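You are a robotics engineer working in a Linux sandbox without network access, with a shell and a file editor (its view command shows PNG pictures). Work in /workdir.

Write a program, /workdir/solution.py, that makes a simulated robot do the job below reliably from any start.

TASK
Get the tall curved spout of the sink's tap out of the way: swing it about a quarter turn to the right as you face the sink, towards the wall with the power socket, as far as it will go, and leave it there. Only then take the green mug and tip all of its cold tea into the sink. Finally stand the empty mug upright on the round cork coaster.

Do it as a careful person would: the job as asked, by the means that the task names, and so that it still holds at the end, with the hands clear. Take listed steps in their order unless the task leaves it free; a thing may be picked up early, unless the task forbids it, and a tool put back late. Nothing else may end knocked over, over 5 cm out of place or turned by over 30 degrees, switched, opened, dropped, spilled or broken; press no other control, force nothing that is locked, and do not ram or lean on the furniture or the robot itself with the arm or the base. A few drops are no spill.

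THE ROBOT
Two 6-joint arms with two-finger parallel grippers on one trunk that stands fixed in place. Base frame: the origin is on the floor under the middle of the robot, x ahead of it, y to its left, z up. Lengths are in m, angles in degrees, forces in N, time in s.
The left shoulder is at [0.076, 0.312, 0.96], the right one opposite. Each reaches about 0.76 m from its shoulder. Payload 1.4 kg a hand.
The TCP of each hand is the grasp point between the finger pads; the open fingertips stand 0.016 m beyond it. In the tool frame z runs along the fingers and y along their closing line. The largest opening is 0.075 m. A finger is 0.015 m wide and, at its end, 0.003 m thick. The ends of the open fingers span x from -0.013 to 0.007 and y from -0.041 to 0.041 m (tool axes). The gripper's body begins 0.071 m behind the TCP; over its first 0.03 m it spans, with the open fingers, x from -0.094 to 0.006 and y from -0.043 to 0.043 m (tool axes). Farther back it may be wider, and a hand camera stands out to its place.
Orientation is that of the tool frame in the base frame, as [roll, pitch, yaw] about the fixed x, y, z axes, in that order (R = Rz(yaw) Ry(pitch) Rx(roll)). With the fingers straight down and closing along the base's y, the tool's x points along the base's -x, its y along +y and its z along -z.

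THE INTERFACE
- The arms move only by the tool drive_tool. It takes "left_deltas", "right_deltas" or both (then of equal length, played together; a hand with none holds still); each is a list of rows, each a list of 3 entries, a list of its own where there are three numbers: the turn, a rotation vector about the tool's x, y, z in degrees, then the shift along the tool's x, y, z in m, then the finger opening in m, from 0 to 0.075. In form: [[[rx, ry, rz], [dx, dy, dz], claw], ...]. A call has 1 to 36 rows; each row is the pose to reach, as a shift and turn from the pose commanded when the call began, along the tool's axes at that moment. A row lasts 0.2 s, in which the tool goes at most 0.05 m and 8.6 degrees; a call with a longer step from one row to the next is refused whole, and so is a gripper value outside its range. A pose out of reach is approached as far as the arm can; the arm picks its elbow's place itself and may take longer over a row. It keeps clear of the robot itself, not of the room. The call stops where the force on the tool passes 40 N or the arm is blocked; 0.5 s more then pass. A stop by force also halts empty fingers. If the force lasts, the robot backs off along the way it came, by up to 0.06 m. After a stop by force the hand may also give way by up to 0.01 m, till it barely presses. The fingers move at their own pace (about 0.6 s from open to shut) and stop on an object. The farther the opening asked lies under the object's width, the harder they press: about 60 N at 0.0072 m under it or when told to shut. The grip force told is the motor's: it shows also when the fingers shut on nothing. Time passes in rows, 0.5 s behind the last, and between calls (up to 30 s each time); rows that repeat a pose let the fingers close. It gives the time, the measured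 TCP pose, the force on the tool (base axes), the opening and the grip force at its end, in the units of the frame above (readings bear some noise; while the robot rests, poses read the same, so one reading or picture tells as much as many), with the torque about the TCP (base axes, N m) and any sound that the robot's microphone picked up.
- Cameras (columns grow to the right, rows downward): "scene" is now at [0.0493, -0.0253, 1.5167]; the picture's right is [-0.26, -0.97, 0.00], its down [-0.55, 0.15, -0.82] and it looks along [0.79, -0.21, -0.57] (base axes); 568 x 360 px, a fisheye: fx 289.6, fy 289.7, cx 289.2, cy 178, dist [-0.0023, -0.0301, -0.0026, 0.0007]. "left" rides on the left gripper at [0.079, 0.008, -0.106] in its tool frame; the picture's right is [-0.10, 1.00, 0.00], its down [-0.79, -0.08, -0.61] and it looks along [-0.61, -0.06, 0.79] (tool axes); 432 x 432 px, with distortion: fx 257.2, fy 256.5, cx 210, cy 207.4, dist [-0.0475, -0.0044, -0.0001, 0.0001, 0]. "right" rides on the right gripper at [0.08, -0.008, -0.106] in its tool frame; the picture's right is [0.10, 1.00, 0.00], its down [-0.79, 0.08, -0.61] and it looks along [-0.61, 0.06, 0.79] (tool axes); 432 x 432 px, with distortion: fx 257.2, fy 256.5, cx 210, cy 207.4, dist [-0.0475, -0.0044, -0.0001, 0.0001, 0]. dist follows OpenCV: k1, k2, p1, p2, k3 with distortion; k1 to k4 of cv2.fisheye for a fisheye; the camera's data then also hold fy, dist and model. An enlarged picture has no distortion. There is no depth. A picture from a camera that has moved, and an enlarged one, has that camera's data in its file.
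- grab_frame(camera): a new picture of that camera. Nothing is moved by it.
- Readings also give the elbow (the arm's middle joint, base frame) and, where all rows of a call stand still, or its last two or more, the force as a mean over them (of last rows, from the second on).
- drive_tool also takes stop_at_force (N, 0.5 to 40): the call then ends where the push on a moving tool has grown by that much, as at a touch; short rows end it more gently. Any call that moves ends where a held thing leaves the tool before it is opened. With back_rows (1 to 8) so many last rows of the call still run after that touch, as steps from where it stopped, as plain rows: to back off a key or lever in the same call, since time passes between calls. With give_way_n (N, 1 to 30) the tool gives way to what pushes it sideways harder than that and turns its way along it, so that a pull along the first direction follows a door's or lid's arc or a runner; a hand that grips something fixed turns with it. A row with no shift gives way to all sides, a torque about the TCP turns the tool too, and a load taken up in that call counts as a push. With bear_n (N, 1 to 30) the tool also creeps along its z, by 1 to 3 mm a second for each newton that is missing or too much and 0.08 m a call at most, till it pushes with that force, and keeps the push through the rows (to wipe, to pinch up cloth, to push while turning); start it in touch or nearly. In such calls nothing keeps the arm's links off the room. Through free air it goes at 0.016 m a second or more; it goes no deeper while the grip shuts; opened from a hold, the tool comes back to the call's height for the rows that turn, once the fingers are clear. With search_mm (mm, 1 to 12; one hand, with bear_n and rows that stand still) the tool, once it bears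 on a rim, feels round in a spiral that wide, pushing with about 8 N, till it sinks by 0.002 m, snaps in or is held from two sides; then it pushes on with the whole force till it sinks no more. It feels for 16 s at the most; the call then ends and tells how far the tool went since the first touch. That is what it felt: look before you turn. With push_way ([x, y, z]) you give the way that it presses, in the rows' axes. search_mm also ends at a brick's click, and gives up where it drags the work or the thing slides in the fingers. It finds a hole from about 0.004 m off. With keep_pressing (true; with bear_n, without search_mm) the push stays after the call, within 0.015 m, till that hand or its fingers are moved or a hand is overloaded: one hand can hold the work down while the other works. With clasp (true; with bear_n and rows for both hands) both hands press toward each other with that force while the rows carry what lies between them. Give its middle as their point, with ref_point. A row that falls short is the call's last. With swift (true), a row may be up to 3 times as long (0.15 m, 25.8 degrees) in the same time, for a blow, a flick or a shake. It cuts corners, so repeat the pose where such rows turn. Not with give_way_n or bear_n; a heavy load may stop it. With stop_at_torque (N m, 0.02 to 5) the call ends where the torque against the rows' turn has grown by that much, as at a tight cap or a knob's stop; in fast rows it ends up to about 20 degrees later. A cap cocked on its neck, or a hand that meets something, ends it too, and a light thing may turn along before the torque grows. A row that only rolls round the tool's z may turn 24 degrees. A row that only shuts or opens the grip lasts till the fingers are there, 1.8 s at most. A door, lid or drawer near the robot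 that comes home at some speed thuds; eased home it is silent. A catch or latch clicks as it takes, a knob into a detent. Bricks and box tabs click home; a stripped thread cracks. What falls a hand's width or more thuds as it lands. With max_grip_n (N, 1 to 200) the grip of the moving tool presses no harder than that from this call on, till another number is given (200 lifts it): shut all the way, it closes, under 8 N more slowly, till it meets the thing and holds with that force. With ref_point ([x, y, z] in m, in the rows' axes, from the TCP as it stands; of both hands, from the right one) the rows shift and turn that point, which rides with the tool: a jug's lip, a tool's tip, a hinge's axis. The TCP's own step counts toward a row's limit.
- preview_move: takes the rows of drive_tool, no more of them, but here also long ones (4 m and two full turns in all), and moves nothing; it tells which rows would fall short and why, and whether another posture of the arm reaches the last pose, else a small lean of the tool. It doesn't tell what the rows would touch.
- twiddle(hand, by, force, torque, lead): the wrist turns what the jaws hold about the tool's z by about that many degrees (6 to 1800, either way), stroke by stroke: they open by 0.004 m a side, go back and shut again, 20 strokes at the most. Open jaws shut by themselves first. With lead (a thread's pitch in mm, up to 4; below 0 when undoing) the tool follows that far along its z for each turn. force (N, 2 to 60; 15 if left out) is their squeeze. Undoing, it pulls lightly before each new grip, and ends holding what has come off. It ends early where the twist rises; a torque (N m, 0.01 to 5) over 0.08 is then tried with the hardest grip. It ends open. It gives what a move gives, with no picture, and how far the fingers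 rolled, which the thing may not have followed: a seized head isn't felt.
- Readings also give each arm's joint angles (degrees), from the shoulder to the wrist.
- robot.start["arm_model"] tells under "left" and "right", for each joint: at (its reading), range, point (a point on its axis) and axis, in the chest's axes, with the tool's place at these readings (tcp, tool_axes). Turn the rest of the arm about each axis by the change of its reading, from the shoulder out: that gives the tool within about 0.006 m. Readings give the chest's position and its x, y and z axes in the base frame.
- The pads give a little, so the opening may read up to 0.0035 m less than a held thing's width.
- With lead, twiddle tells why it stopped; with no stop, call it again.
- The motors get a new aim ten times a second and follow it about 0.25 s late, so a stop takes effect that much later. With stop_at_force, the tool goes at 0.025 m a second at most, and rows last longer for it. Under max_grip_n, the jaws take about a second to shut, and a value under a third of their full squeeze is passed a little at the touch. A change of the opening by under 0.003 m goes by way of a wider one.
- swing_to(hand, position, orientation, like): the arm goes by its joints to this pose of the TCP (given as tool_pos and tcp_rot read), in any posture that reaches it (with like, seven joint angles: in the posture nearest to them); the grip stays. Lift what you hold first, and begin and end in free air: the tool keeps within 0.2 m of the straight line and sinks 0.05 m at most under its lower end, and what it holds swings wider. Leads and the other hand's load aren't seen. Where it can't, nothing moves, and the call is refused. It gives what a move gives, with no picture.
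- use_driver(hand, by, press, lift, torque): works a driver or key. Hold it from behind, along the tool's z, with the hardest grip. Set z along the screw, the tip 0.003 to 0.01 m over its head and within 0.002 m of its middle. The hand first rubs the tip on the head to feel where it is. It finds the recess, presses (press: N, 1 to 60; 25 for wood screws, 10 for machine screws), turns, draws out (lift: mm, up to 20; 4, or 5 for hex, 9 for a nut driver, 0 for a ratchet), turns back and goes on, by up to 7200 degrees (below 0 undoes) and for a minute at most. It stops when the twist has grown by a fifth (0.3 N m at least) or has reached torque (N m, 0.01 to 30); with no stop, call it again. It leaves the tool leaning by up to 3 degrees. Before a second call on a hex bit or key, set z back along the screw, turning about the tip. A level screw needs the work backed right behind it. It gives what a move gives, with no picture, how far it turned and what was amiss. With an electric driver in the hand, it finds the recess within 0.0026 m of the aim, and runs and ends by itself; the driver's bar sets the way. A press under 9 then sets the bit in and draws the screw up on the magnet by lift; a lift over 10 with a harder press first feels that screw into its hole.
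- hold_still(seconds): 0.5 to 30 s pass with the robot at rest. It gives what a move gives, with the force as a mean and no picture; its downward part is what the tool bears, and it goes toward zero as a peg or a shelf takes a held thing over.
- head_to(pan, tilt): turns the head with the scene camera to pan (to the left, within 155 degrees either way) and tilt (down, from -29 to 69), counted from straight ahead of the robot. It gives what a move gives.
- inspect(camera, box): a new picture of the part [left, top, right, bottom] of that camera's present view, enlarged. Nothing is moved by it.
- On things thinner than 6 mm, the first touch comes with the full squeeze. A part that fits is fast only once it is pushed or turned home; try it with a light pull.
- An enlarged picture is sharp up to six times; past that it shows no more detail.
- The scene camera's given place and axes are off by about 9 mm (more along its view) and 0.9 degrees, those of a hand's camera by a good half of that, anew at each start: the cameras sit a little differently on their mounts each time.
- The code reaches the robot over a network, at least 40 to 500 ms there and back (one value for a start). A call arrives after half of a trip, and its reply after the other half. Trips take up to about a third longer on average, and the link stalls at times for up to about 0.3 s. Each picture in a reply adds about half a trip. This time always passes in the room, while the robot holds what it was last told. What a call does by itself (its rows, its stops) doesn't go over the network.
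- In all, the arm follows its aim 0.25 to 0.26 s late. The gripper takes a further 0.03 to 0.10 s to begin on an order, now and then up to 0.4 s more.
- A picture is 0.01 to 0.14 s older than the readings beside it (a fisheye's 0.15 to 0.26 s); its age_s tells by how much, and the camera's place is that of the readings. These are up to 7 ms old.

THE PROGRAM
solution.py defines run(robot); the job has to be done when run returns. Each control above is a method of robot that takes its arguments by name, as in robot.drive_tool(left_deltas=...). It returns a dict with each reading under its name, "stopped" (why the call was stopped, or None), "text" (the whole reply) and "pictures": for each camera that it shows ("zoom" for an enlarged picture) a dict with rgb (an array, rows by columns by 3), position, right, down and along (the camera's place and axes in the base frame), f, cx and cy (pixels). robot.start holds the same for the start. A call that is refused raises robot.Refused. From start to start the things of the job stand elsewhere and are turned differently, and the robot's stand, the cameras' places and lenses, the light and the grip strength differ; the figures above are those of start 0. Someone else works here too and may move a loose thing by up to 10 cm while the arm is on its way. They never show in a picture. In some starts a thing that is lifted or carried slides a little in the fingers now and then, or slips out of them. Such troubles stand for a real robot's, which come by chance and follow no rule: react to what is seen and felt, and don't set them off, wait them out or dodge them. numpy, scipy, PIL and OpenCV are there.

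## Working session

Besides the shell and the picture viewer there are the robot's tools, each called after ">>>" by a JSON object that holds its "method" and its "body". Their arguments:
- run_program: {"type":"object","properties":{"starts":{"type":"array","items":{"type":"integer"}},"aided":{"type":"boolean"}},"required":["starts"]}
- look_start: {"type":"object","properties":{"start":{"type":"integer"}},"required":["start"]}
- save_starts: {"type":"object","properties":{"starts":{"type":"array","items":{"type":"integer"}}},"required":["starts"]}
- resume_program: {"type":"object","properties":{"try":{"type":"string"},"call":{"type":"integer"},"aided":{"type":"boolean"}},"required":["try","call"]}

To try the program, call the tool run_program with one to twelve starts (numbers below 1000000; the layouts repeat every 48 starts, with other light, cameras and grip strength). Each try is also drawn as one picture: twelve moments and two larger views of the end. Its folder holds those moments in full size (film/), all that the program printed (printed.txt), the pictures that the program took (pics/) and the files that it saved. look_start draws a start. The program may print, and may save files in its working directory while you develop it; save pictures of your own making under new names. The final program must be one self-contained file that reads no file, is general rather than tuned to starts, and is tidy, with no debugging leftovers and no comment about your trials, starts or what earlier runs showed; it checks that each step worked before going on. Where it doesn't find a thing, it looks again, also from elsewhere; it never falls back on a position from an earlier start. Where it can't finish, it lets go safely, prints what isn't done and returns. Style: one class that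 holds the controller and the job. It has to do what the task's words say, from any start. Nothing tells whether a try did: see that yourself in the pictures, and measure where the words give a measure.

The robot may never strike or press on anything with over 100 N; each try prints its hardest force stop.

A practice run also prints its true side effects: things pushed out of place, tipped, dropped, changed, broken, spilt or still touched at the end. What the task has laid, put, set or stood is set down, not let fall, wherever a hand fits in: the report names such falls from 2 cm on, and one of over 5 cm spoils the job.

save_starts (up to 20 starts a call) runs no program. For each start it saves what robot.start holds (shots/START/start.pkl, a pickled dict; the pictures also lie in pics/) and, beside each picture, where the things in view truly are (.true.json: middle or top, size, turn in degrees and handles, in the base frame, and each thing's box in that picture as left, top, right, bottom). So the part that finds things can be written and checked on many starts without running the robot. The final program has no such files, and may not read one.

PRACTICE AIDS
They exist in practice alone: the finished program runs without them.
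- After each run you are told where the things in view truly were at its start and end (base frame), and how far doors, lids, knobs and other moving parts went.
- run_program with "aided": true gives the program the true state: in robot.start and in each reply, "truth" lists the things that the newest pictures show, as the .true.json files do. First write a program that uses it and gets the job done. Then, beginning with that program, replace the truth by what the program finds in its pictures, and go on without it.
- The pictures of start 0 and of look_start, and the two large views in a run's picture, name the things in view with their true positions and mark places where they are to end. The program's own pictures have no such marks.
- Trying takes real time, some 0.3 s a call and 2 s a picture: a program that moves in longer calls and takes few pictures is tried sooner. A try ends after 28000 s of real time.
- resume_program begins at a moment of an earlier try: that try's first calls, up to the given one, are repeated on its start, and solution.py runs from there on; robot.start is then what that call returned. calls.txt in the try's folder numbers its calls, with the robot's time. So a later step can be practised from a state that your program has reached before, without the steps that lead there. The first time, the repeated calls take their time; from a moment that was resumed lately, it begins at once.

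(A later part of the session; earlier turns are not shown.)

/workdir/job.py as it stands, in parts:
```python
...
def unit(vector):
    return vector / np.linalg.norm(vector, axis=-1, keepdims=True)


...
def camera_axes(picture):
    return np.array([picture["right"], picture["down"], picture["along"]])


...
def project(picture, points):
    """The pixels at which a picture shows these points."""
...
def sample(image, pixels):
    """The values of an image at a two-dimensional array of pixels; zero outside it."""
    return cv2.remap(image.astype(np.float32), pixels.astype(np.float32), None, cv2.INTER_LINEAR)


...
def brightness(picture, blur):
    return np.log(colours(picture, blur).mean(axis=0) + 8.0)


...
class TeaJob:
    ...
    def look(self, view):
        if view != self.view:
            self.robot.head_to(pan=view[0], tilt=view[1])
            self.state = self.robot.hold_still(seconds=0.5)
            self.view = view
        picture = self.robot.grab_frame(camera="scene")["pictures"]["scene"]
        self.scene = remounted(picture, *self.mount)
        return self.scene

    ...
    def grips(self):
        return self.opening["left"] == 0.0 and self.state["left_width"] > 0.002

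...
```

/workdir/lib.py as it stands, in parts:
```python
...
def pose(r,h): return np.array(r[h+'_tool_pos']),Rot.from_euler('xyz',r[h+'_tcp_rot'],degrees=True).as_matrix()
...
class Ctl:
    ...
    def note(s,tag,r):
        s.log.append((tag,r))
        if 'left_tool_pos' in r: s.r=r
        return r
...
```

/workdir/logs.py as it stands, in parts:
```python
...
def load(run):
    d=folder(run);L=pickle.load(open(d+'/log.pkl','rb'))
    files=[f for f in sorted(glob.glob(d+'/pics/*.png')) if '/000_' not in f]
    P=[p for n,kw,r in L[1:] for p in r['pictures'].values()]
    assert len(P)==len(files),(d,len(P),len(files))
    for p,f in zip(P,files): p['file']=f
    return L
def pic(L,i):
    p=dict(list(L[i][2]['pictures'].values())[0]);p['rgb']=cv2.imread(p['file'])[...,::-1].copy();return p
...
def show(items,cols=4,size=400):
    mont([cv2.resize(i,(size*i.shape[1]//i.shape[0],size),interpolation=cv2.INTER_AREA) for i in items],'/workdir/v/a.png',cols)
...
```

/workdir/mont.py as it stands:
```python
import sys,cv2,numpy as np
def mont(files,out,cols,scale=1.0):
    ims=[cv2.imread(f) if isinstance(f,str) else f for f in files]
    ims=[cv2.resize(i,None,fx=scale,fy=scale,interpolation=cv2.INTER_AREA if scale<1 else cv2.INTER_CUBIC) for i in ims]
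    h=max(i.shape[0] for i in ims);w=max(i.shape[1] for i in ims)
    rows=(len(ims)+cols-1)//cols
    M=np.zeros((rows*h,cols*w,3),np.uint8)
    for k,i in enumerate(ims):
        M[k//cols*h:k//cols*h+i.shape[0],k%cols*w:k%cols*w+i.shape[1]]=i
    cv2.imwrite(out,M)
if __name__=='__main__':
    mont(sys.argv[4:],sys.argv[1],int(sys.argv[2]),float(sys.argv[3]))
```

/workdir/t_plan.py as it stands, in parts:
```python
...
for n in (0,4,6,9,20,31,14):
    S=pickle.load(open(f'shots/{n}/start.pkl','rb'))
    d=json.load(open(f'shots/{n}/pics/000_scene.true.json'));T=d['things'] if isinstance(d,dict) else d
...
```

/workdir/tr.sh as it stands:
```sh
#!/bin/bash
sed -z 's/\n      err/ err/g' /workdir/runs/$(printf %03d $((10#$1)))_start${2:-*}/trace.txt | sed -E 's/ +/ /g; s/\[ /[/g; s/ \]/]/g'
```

```bash
cd /workdir && python3 - <<'E'
from logs import *
from job import *
import lib
ims=[]
def add(r,c):
    L=load(r)
    if c is None: c=[i for i,(n,kw,q) in enumerate(L) if n=='grab_frame' and kw['camera']=='left'][0]
    p=pic(L,c);st=[q for n,kw,q in L[:c+1] if 'left_tool_pos' in q][-1];t,R=lib.pose(st,'left');w=st['left_width']
    im=(255*(p['rgb'][...,::-1]/p['rgb'].max())**0.6).astype(np.uint8);im=cv2.resize(im,None,fx=2,fy=2,interpolation=cv2.INTER_CUBIC)
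    for s in(-1,1):
        P=np.array([[0.007,s*(w/2+0.016),-0.03],[0.007,s*(w/2+0.003),0.016],[0.007,s*w/2,0.016],[-0.013,s*w/2,0.016],[-0.03,s*w/2,-0.03]])
        cv2.polylines(im,[np.int32(project(p,t+P@R.T)*2+0.5)],False,(0,0,255),1)
    im=im[180:700,170:690].copy();cv2.putText(im,f'{r} {c}',(5,28),0,0.9,(0,255,255),2);ims.append(im)
for r,c in(('14:20',39),('14:20',45),('14:6',31),('14:6',37),('14:0',None),('14:8',None)): add(r,c)
show(ims,3,520)
E
./tr.sh 14 0 | sed -n '/find_mug/,$p' | cut -c1-170
```

```text
 27 find_mug [0.474 0.139 1.007] lean[1. 1.] h51 foot [0.473 0.138 0.912] true [0.457 0.138 0.957] 52.0
28 pick_up l [0.44 0.168 1.055] w 40.3 q [27 1 96 42 116 26] [0.457 0.138 0.957] 0 err [0 1 -2]
 29 fit [0.474 0.139 1.007] lean[1. 1.] h51 m3.5
 30 fit [0.462 0.129 1.016] lean[-2. 1.] h51 m2.9
31 pick_up l [0.459 0.162 1.046] w 40.3 q [26 5 94 40 116 25] [0.457 0.138 0.957] 0 err [-3 1 0]
 32 fit [0.462 0.132 1.016] lean[-3. 2.] h51 m2.2
33 pick_up l [0.465 0.164 1.001] w 40.3 q [26 5 104 28 115 25] [0.457 0.138 0.957] 0 err [0 -1 6]
 34 fit [0.458 0.132 1.016] lean[-4. 1.] h51 m3.4
35 pick_up l [0.459 0.167 0.985] w 40.3 q [26 5 108 26 115 25] [0.457 0.138 0.957] 0 err [0 0 -3]
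 36 fit [0.459 0.132 1.016] lean[-3. 1.] h51 m3.0
37 pick_up l [0.459 0.166 0.99] w 40.3 q [26 5 106 27 115 25] [0.457 0.138 0.957] 0 err [0 0 -7]
 38 fit [0.459 0.131 1.016] lean[-3. 1.] h51 m3.2
39 set_fingers<pick_up l [0.459 0.165 0.992] w 12.2 q [26 5 106 27 115 25] [0.458 0.138 0.958] 1 err [0 -1 -5]
 held ahead -4 left -34 depth 24.0 pitch 46 side 2
 40 fit [0.46 0.13 1.016] lean[-3. -1.] h51 m3.3
 held ahead -3 left -35 depth 24.8 pitch 46 side 0
41 pick_up l [0.458 0.166 1.038] w 11.5 q [26 5 95 39 115 25] [0.457 0.14 1.003] 2 err [-1 1 -9]
 42 fit [0.459 0.13 1.061] lean[-3. -2.] h51 m3.5
 held ahead -3 left -36 depth 25.0 pitch 46 side -0
43 tip<pour l [0.588 0.029 1.032] w 7.6 q [30 48 35 51 106 18] [0.588 0.002 0.996] 10 err [-1 5 0]
 44 fit [0.578 -0.004 1.057] lean[-14. 5.] h37 m3.3
 held ahead -0 left -35 depth 23.7 pitch 57 side 1
45 tip<pour l [0.658 -0.05 1.063] w 7.1 q [34 55 33 26 90 -66] [0.657 -0.044 1.009] 51 err [1 3 -3]
 46 tea_in_sight 0.145
47 tip<pour l [0.59 -0.073 1.117] w 7.1 q [38 45 89 -64 87 -110] [0.649 -0.072 1.082] 111 err [2 1 -2]
 49 fit [0.586 -0.068 1.075] lean[-51. 11.] h-118 m2.8
 held ahead 2 left -36 depth 22.0 pitch 63 side 2
50 tip<pour l [0.654 -0.074 1.063] w 6.3 q [34 55 36 23 84 -79] [0.657 -0.068 0.997] 54 err [-3 -1 -1]
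 51 tea_in_sight 0.0
52 tip<pour l [0.563 0.025 1.014] w 5.9 q [31 49 33 60 108 36] [0.575 -0.008 0.976] 14 err [0 -1 -8]
 53 fit [0.562 -0.005 1.039] lean[-16. 11.] h51 m2.9
 held ahead 1 left -33 depth 19.0 pitch 65 side 4
54 carry<stand_on_coaster l [0.63 0.262 1.034] w 5.9 q [6 47 34 58 99 12] [0.642 0.226 0.995] 13 err [-1 0 6]
 55 fit [0.632 0.228 1.055] lean[-17. 2.] h53 m2.8
 held ahead 3 left -34 depth 17.6 pitch 65 side 3
 56 fit [0.639 0.225 1.049] lean[-13. 2.] h52 m3.6
 held ahead 6 left -38 depth 10.6 pitch 60 side 3
 56 match_coaster [0.667 0.223 0.916]
 56 sight_coaster [-0.006 -0.001 0.]
57 carry<lower<stand_on_coaster l [0.635 0.263 1.009] w 5.9 q [5 50 34 57 99 11] [0.644 0.228 0.97] 10 err [-2 0 17]
58 lower<stand_on_coaster l [0.636 0.262 1.007] w 5.9 q [5 49 34 57 99 11] [0.645 0.228 0.969] 11 err [-1 -1 15]
 59 fit [0.649 0.228 1.019] lean[-11. 1.] h51 m3.4
 held ahead 11 left -36 depth 8.6 pitch 60 side 3
 59 match_coaster [0.666 0.222 0.916]
 59 sight_coaster [0.001 0.003 0.]
60 set_fingers<release<stand_on_coaster l [0.638 0.262 1.01] w 28.0 q [6 49 34 56 99 11] [0.652 0.236 0.963] 0 err [1 -1 18]
61 release<stand_on_coaster l [0.637 0.263 1.049] w 28.0 q [5 46 33 56 99 10] [0.652 0.235 0.963] 0 err [0 0 -2]
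62 release<stand_on_coaster l [0.502 0.244 1.11] w 28.0 q [10 20 55 67 101 14] [0.652 0.235 0.963] 0 err [0 2 -1]
63 park<release<stand_on_coaster l [0.251 0.525 1.159] w 28.0 q [-50 -20 90 60 90 0] [0.652 0.235 0.963] 0 err [1 -1 -1]
 66 fit [0.675 0.238 1.007] lean[1. -0.] h0 m3.6
 66 fit [0.673 0.238 1.008] lean[0. -0.] h78 m3.2
 66 find_mug [0.673 0.238 1.008] lean[0. -0.] h78 foot [0.673 0.238 0.913] true [0.652 0.235 0.963] 76.0
 68 match_coaster [0.667 0.223 0.916]
```

View /workdir/v/a.png

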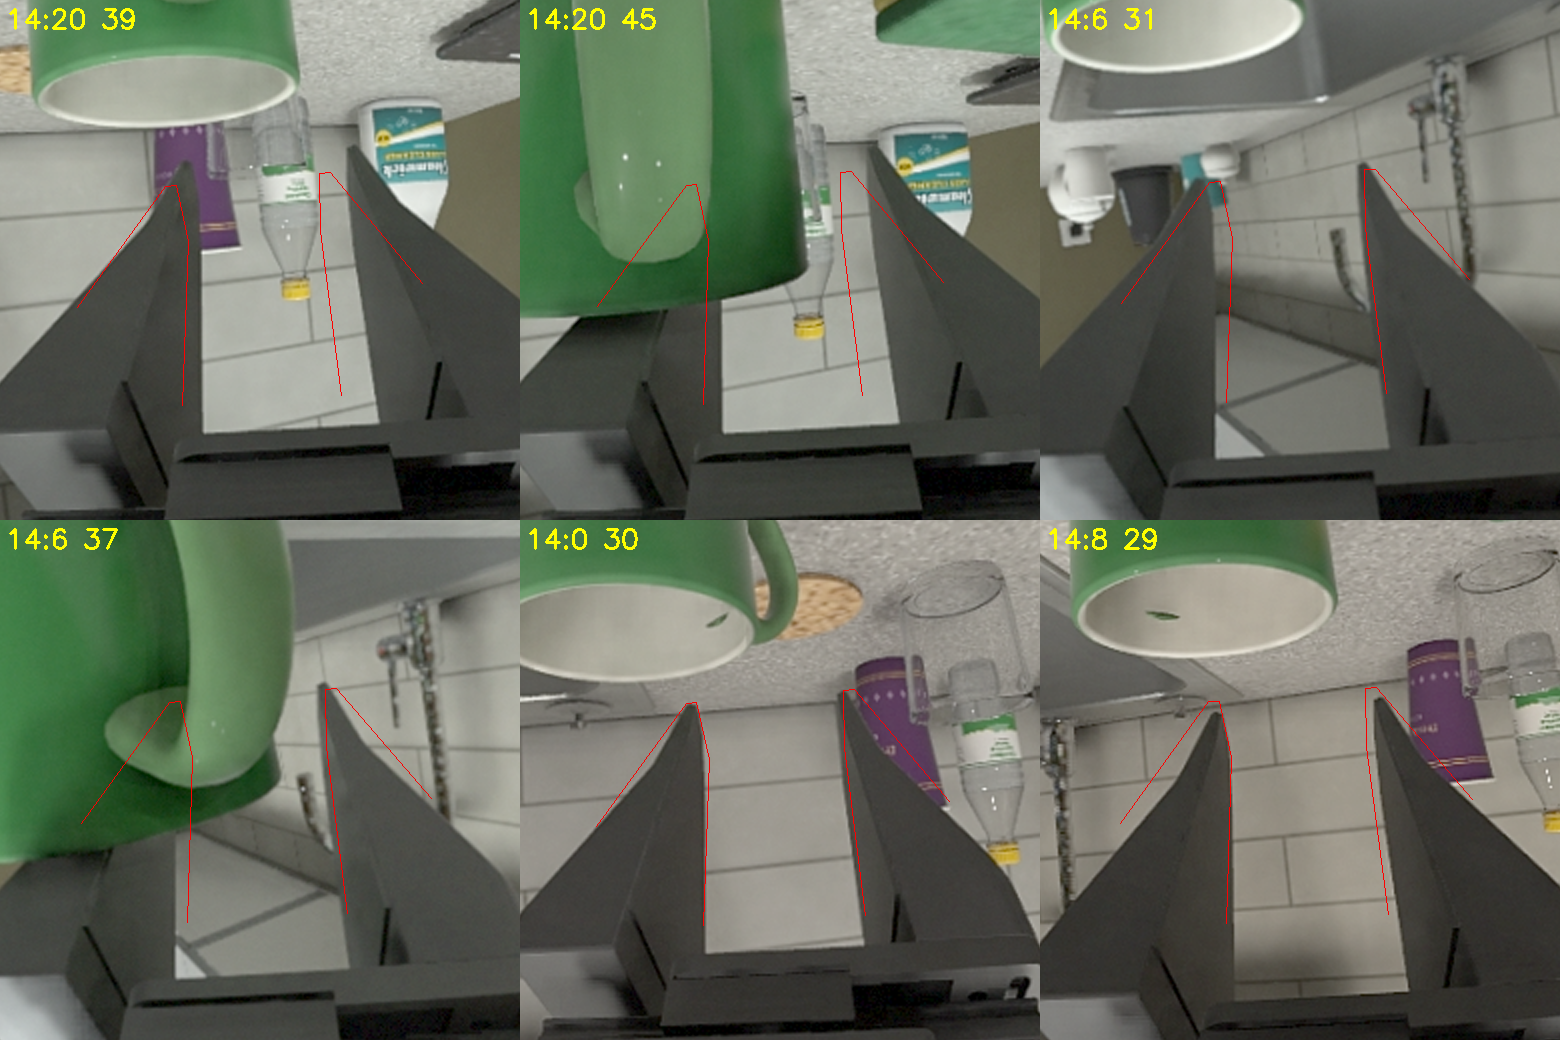

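```bash
cd /workdir && ./tr.sh 14 8 | grep -A0 -E "held|set_fingers<pick|tip<|carry" | cut -c1-130; cat > t_fing.py <<'E'
from logs import *
from job import *
import lib,pickle
from scipy.optimize import minimize
D=[]
for r in('14:20','14:6','14:0','14:8','12:13','12:25','12:21'):
    L=load(r);c=[i for i,(n,kw,q) in enumerate(L) if n=='grab_frame' and kw['camera']=='left'][0]
    st=[q for n,kw,q in L[:c+1] if 'left_tool_pos' in q][-1];D.append((r,pic(L,c),*lib.pose(st,'left'),st['left_width']))
for n in range(32):
    S=pickle.load(open(f'shots/{n}/start.pkl','rb'));D.append((str(n),S['pictures']['left'],*lib.pose(S,'left'),S['left_width']))
def shape(v): return np.array([[0.007,v[0],-0.035],[0.007,v[1],v[2]],[0.007,v[3],0.016],[0.007,v[4],0.016],[-0.005,v[5],0.014],[-0.025,v[6],-0.02]])
def edge(v,w):
    P=shape(v);Q=np.vstack([np.linspace(a,b,n+2)[1:-1] for a,b,n in zip(P,P[1:],(10,10,4,6,12))]);T=np.vstack([[b-a]*n for a,b,n in zip(P,P[1:],(10,10,4,6,12))])
    return np.vstack([(Q+[0,w/2,0])*[1,s,1] for s in(1,-1)]),np.vstack([unit(T)*[1,s,1]*s for s in(1,-1)])
def scorer(d):
    n,p,t,R,w=d;B=brightness(p,0.7);A=camera_axes(p)
    def f(v,sh):
        Q,T=edge(v,w);Q=t+Q@R.T;T=T@R.T
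        nrm=unit(project(p,Q+1e-4*T)-project(p,Q))[:,::-1]*[-1,1]
        u=project(p,Q-(sh@A)[:,None])
        return np.tanh((sample(B,u+1.5*nrm)-sample(B,u-1.5*nrm))/0.8).mean(axis=1)
    return f
F=[scorer(d) for d in D]
G=np.mgrid[-0.013:0.0131:0.001,-0.013:0.0131:0.001,-0.02:0.0201:0.002].reshape(3,-1).T
G2=np.mgrid[-0.001:0.0011:0.00025,-0.0015:0.0016:0.00025,-0.003:0.0031:0.0005].reshape(3,-1).T
v=np.array([0.018,0.006,-0.004,0.002,0.0,0.0,0.0])
for it in range(5):
    SH=[]
    for f in F:
        s=G[f(v,G).argmax()];SH.append(s+G2[f(v,s+G2).argmax()])
    SH=np.array(SH);sc=np.array([f(v,s[None])[0] for f,s in zip(F,SH)])
    print((v*1000).round(1),sc.mean().round(3),(SH[7:].mean(0)*1000).round(1),(SH[7:].std(0)*1000).round(1))
    v=np.r_[minimize(lambda x:-np.mean([f(np.r_[x/1000,0],s[None])[0] for f,s in zip(F,SH)]),v[:6]*1000,method='Powell',options=dict(maxfev=250,xtol=0.05)).x/1000,0]
for i,d in enumerate(D[:7]):
    j=7+int(d[0].split(':')[1]);print(d[0],(SH[i]*1000).round(1),sc[i].round(2),(SH[j]*1000).round(1),sc[j].round(2))
print(np.sort(sc).round(2))
ims=[]
for i in(0,1,4,5,7+22,7+31,7+9,7+1):
    n,p,t,R,w=D[i];im=(255*(p['rgb'][...,::-1]/p['rgb'].max())**0.6).astype(np.uint8);im=cv2.resize(im,None,fx=2,fy=2,interpolation=cv2.INTER_CUBIC)
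    for u in project(p,t+edge(v,w)[0]@R.T-SH[i]@camera_axes(p)): cv2.circle(im,tuple(int(x) for x in u*2+1),2,(0,0,255),-1)
    ims.append(im[260:660,200:660])
show(ims,4,400)
E
python3 t_fing.py
```

```text
34 set_fingers<pick_up l [0.384 0.253 0.989] w 10.5 q [9 -21 131 22 93 3] [0.375 0.221 0.958] 1 err [1 -1 3]
 held ahead -9 left -30 depth 20.6 pitch 43 side 3
--
 held ahead -12 left -31 depth 21.4 pitch 45 side 3
--
 held ahead -13 left -31 depth 21.8 pitch 46 side 2
38 tip<pour l [0.587 0.012 1.036] w 8.3 q [32 48 34 50 106 15] [0.582 -0.019 1.] 10 err [-2 4 1]
--
 held ahead -11 left -33 depth 22.2 pitch 52 side 1
40 tip<pour l [0.644 -0.07 1.066] w 8.3 q [35 54 34 25 88 -64] [0.653 -0.063 1.003] 56 err [-2 5 3]
--
42 tip<pour l [0.576 -0.095 1.113] w 8.0 q [40 45 89 -62 87 -112] [0.62 -0.087 1.079] 119 err [1 2 -2]
--
 held ahead -11 left -31 depth 23.6 pitch 52 side 1
45 tip<pour l [0.643 -0.092 1.067] w 8.1 q [36 54 38 20 84 -74] [0.655 -0.087 1.003] 62 err [-4 -2 9]
--
47 tip<pour l [0.578 0.008 1.023] w 8.0 q [33 49 35 51 108 23] [0.574 -0.029 0.989] 7 err [-1 -2 -7]
--
 held ahead -11 left -32 depth 21.9 pitch 52 side 2
49 carry<stand_on_coaster l [0.645 0.181 1.033] w 7.4 q [13 48 34 51 98 8] [0.645 0.146 0.997] 9 err [-1 1 0]
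--
 held ahead -10 left -32 depth 22.2 pitch 55 side 2
--
 held ahead -8 left -51 depth 21.7 pitch 52 side -2
--
52 carry<lower<stand_on_coaster l [0.644 0.196 1.] w 7.4 q [12 51 34 53 100 16] [0.646 0.159 0.968] 5 err [-1 0 16]
--
 held ahead -5 left -49 depth 17.9 pitch 52 side -2
[18.  6. -4.  2.  0.  0.  0.] 0.638 [-0.2  0.  -1.4] [2.8 2.7 4.9]
[ 18.1   7.9 -11.7   3.1   0.4  -0.3   0. ] 0.708 [-0.2  0.2 -1.7] [2.8 2.7 4.9]
[ 18.    8.1 -11.8   3.1   0.6  -0.2   0. ] 0.712 [-0.2  0.3 -2. ] [2.8 2.7 4.9]
[ 18.    8.1 -11.8   3.2   0.7  -0.1   0. ] 0.714 [-0.2  0.3 -2.3] [2.8 2.8 4.9]
[ 18.    8.2 -11.9   3.2   0.7  -0.    0. ] 0.715 [-0.2  0.4 -2.5] [2.8 2.7 5. ]
14:20 [-5.5  6.2  8. ] 0.7 [-5.2  7.3  6.5] 0.68
14:6 [3.  0.8 4. ] 0.51 [2.5 1.5 4.5] 0.71
14:0 [ 1.3  0.5 -8.5] 0.7 [ 0.8 -0.5 -8. ] 0.72
14:8 [-1.5 -3.2  2.5] 0.83 [-2.  -3.   2.5] 0.72
12:13 [-1.5  0.  -3.5] 0.84 [-1.8 -0.7 -1.5] 0.74
12:25 [-1.8  3.3 -5. ] 0.8 [-1.5  3.8 -5. ] 0.68
12:21 [-2.3 -3.5 -2. ] 0.82 [-2.7 -2.7 -3. ] 0.75
[0.51 0.61 0.62 0.65 0.67 0.67 0.68 0.68 0.68 0.68 0.69 0.69 0.69 0.7  0.7  0.7  0.7  0.71 0.71 0.71 0.71 0.72 0.72 0.72 0.72 0.72 0.74 0.74 0.74 0.75 0.75 0.76 0.78 0.79 0.8  0.82 0.83 0.83 0.84]
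```

View /workdir/v/a.png

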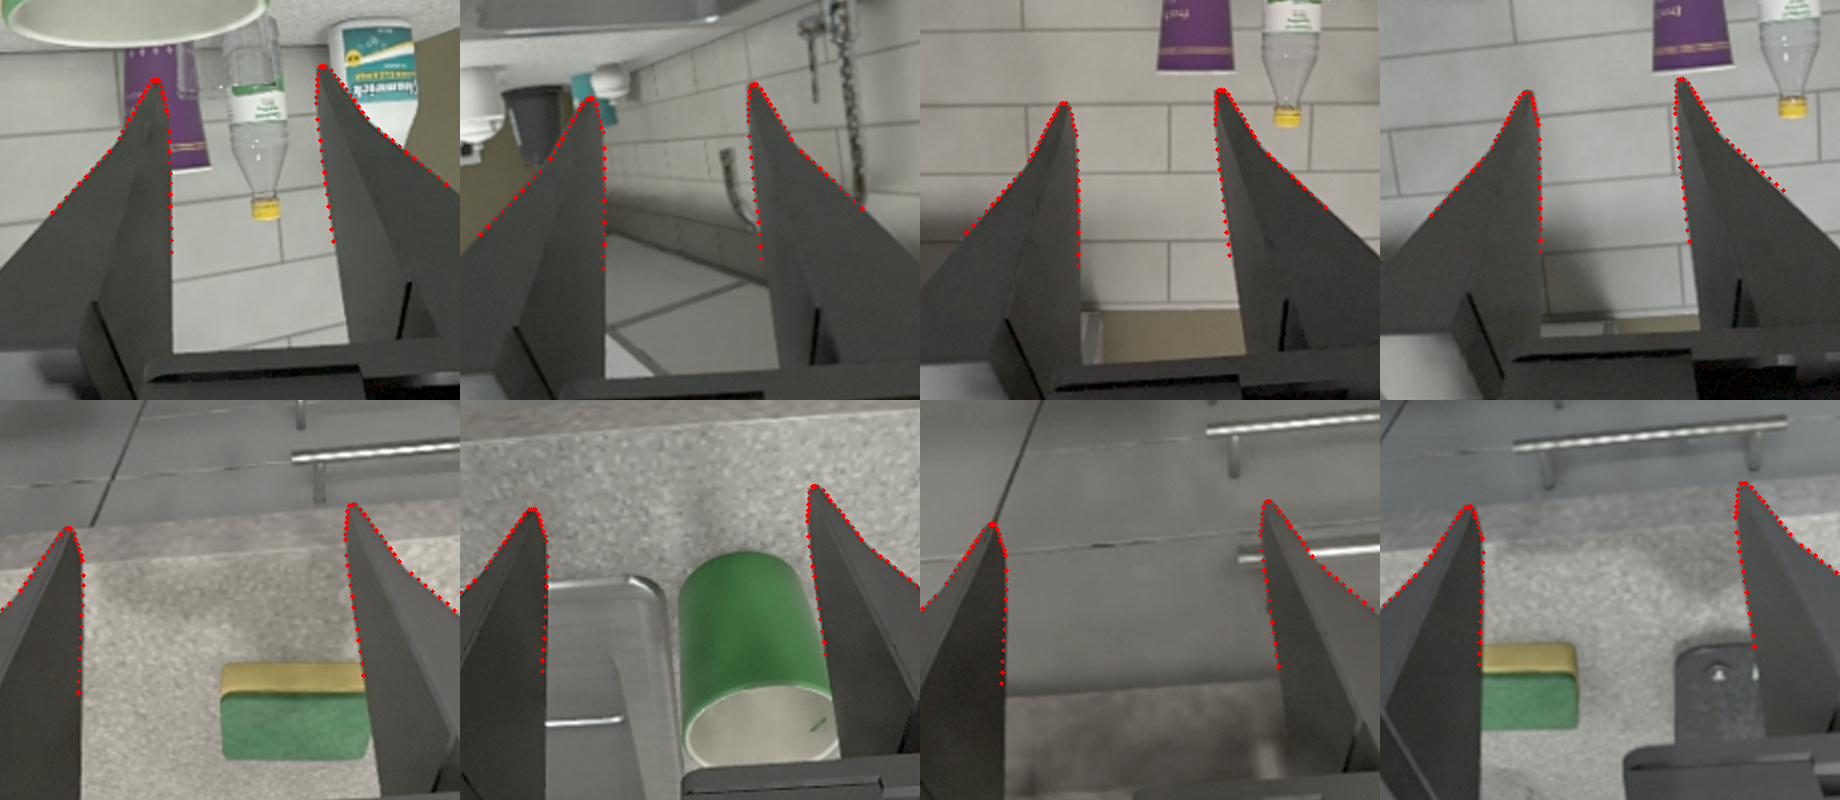

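```bash
cd /workdir && python3 - <<'E'
from logs import *
import job,lib
for r in('14:6','14:0','14:8'):
    L=load(r)
    for i,(n,kw,q) in enumerate(L):
        if n=='drive_tool' and q['who'].startswith('push_spout'):
            print(r,i,q['right_tool_pos'],q['right_joint angles'],q['right_contact_force'],q['right_ft_torque'],q['known']['tap spout']['now'],[l for l in q['text'].split('\n') if 'sound' in l or 'hear' in l])
E
ls runs/014_start6 runs/014_start6/film
```

```text
14:6 13 [0.7137, -0.1093, 1.1459] [16.2, 39.4, 0.0, 72.6, -36.7, 89.7, 0.2] [-6.3, -1.9, -1.7] [0.02, -0.06, 0.01] -30.0 []
14:6 14 [0.7956, -0.4104, 1.1472] [-8.7, 61.2, 0.0, 38.0, -29.2, 89.2, 0.0] [-8.0, 2.3, -0.3] [0.02, 0.11, -0.02] 54.6 []
14:6 15 [0.798, -0.4135, 1.1439] [-8.9, 63.0, 0.0, 36.5, -30.6, 89.1, 0.0] [-8.3, 2.4, -0.9] [0.04, 0.07, 0.02] 55.9 []
14:6 16 [0.7975, -0.4223, 1.1437] [-9.7, 63.5, 0.0, 35.8, -30.6, 88.7, 0.4] [-6.4, 2.2, -0.1] [-0.03, 0.03, -0.03] 58.9 []
14:6 17 [0.7971, -0.4231, 1.144] [-9.9, 63.5, 0.0, 35.9, -30.8, 88.3, 0.7] [2.3, 2.8, -0.2] [0.04, 0.05, -0.1] 59.1 []
14:6 18 [0.7969, -0.4246, 1.144] [-10.2, 63.5, 0.0, 35.8, -30.7, 87.5, 1.1] [-1.3, 5.3, -0.1] [0.04, -0.03, -0.1] 59.1 []
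14:6 19 [0.7863, -0.4176, 1.132] [-9.8, 57.7, 0.0, 48.5, -36.4, 87.5, 1.3] [7.4, -2.0, 0.9] [0.01, 0.05, 0.08] 59.1 []
14:6 20 [0.6449, -0.3846, 1.1374] [-8.7, 22.9, 0.0, 106.3, -59.7, 88.6, 0.9] [4.3, -0.1, -0.1] [0.01, 0.06, 0.07] 59.1 []
14:0 13 [0.7278, -0.0124, 1.1644] [23.3, 53.7, 0.0, 45.1, -25.6, 90.2, 0.1] [4.0, 0.9, 3.0] [0.04, 0.05, -0.01] -30.0 []
14:0 14 [0.8098, -0.3111, 1.1464] [-1.2, 65.1, 0.0, 32.4, -29.0, 88.5, 0.1] [-2.7, 1.2, 3.0] [0.01, 0.16, -0.06] 57.0 []
14:0 15 [0.8104, -0.3147, 1.1439] [-1.4, 65.7, 0.0, 32.6, -30.7, 88.5, -0.2] [-1.3, 0.7, 1.3] [0.04, 0.12, 0.04] 58.2 []
14:0 16 [0.8106, -0.3204, 1.1435] [-1.9, 66.1, 0.0, 32.1, -30.9, 88.6, 0.1] [-11.6, 2.2, 0.1] [-0.03, 0.06, -0.1] 59.8 []
14:0 17 [0.8106, -0.3222, 1.1454] [-2.1, 66.3, 0.0, 31.9, -31.5, 88.5, 0.9] [11.9, 4.0, 2.1] [0.01, 0.11, -0.13] 60.0 []
14:0 18 [0.7997, -0.3161, 1.1273] [-1.5, 59.9, 0.0, 46.9, -38.5, 88.9, 0.8] [1.2, -0.1, -1.7] [0.02, -0.02, 0.02] 60.0 []
14:0 19 [0.6528, -0.3019, 1.1399] [-0.2, 24.2, 0.0, 106.0, -62.9, 90.2, 0.3] [4.6, -1.7, -0.4] [0.01, 0.04, 0.06] 60.0 []
14:8 13 [0.7181, -0.0268, 1.1482] [22.5, 48.3, 0.0, 57.1, -30.4, 89.9, 0.1] [-8.2, -3.6, -2.2] [0.0, -0.08, 0.05] -30.0 []
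14:8 14 [0.8044, -0.3172, 1.1467] [-1.7, 61.9, 0.0, 37.3, -29.5, 88.5, 0.1] [-13.6, 2.6, -0.7] [0.03, -0.04, -0.11] 60.0 []
14:8 15 [0.8066, -0.3168, 1.1464] [-1.7, 63.3, 0.0, 35.9, -30.7, 88.3, 0.2] [-10.6, 2.2, -1.6] [0.0, 0.04, -0.1] 60.0 []
14:8 16 [0.807, -0.318, 1.1465] [-1.9, 63.5, 0.0, 35.6, -31.0, 88.0, 0.6] [-6.7, 3.9, 1.2] [0.07, 0.16, -0.22] 60.0 []
14:8 17 [0.7957, -0.312, 1.1342] [-1.4, 57.8, 0.0, 48.2, -36.7, 88.3, 0.4] [10.8, -0.5, -0.3] [0.04, 0.08, 0.07] 60.0 []
14:8 18 [0.6511, -0.3001, 1.1392] [-0.2, 23.0, 0.0, 106.2, -60.3, 89.3, 0.0] [6.1, -0.5, -0.1] [0.0, 0.06, 0.08] 60.0 []
runs/014_start6:
calls.txt
film
film.png
log.pkl
pics
printed.txt
solution.py
trace.txt

runs/014_start6/film:
00_0s.png
01_20s.png
02_55s.png
03_72s.png
04_97s.png
05_112s.png
06_146s.png
07_178s.png
08_212s.png
09_245s.png
10_300s.png
11_339s.png
```

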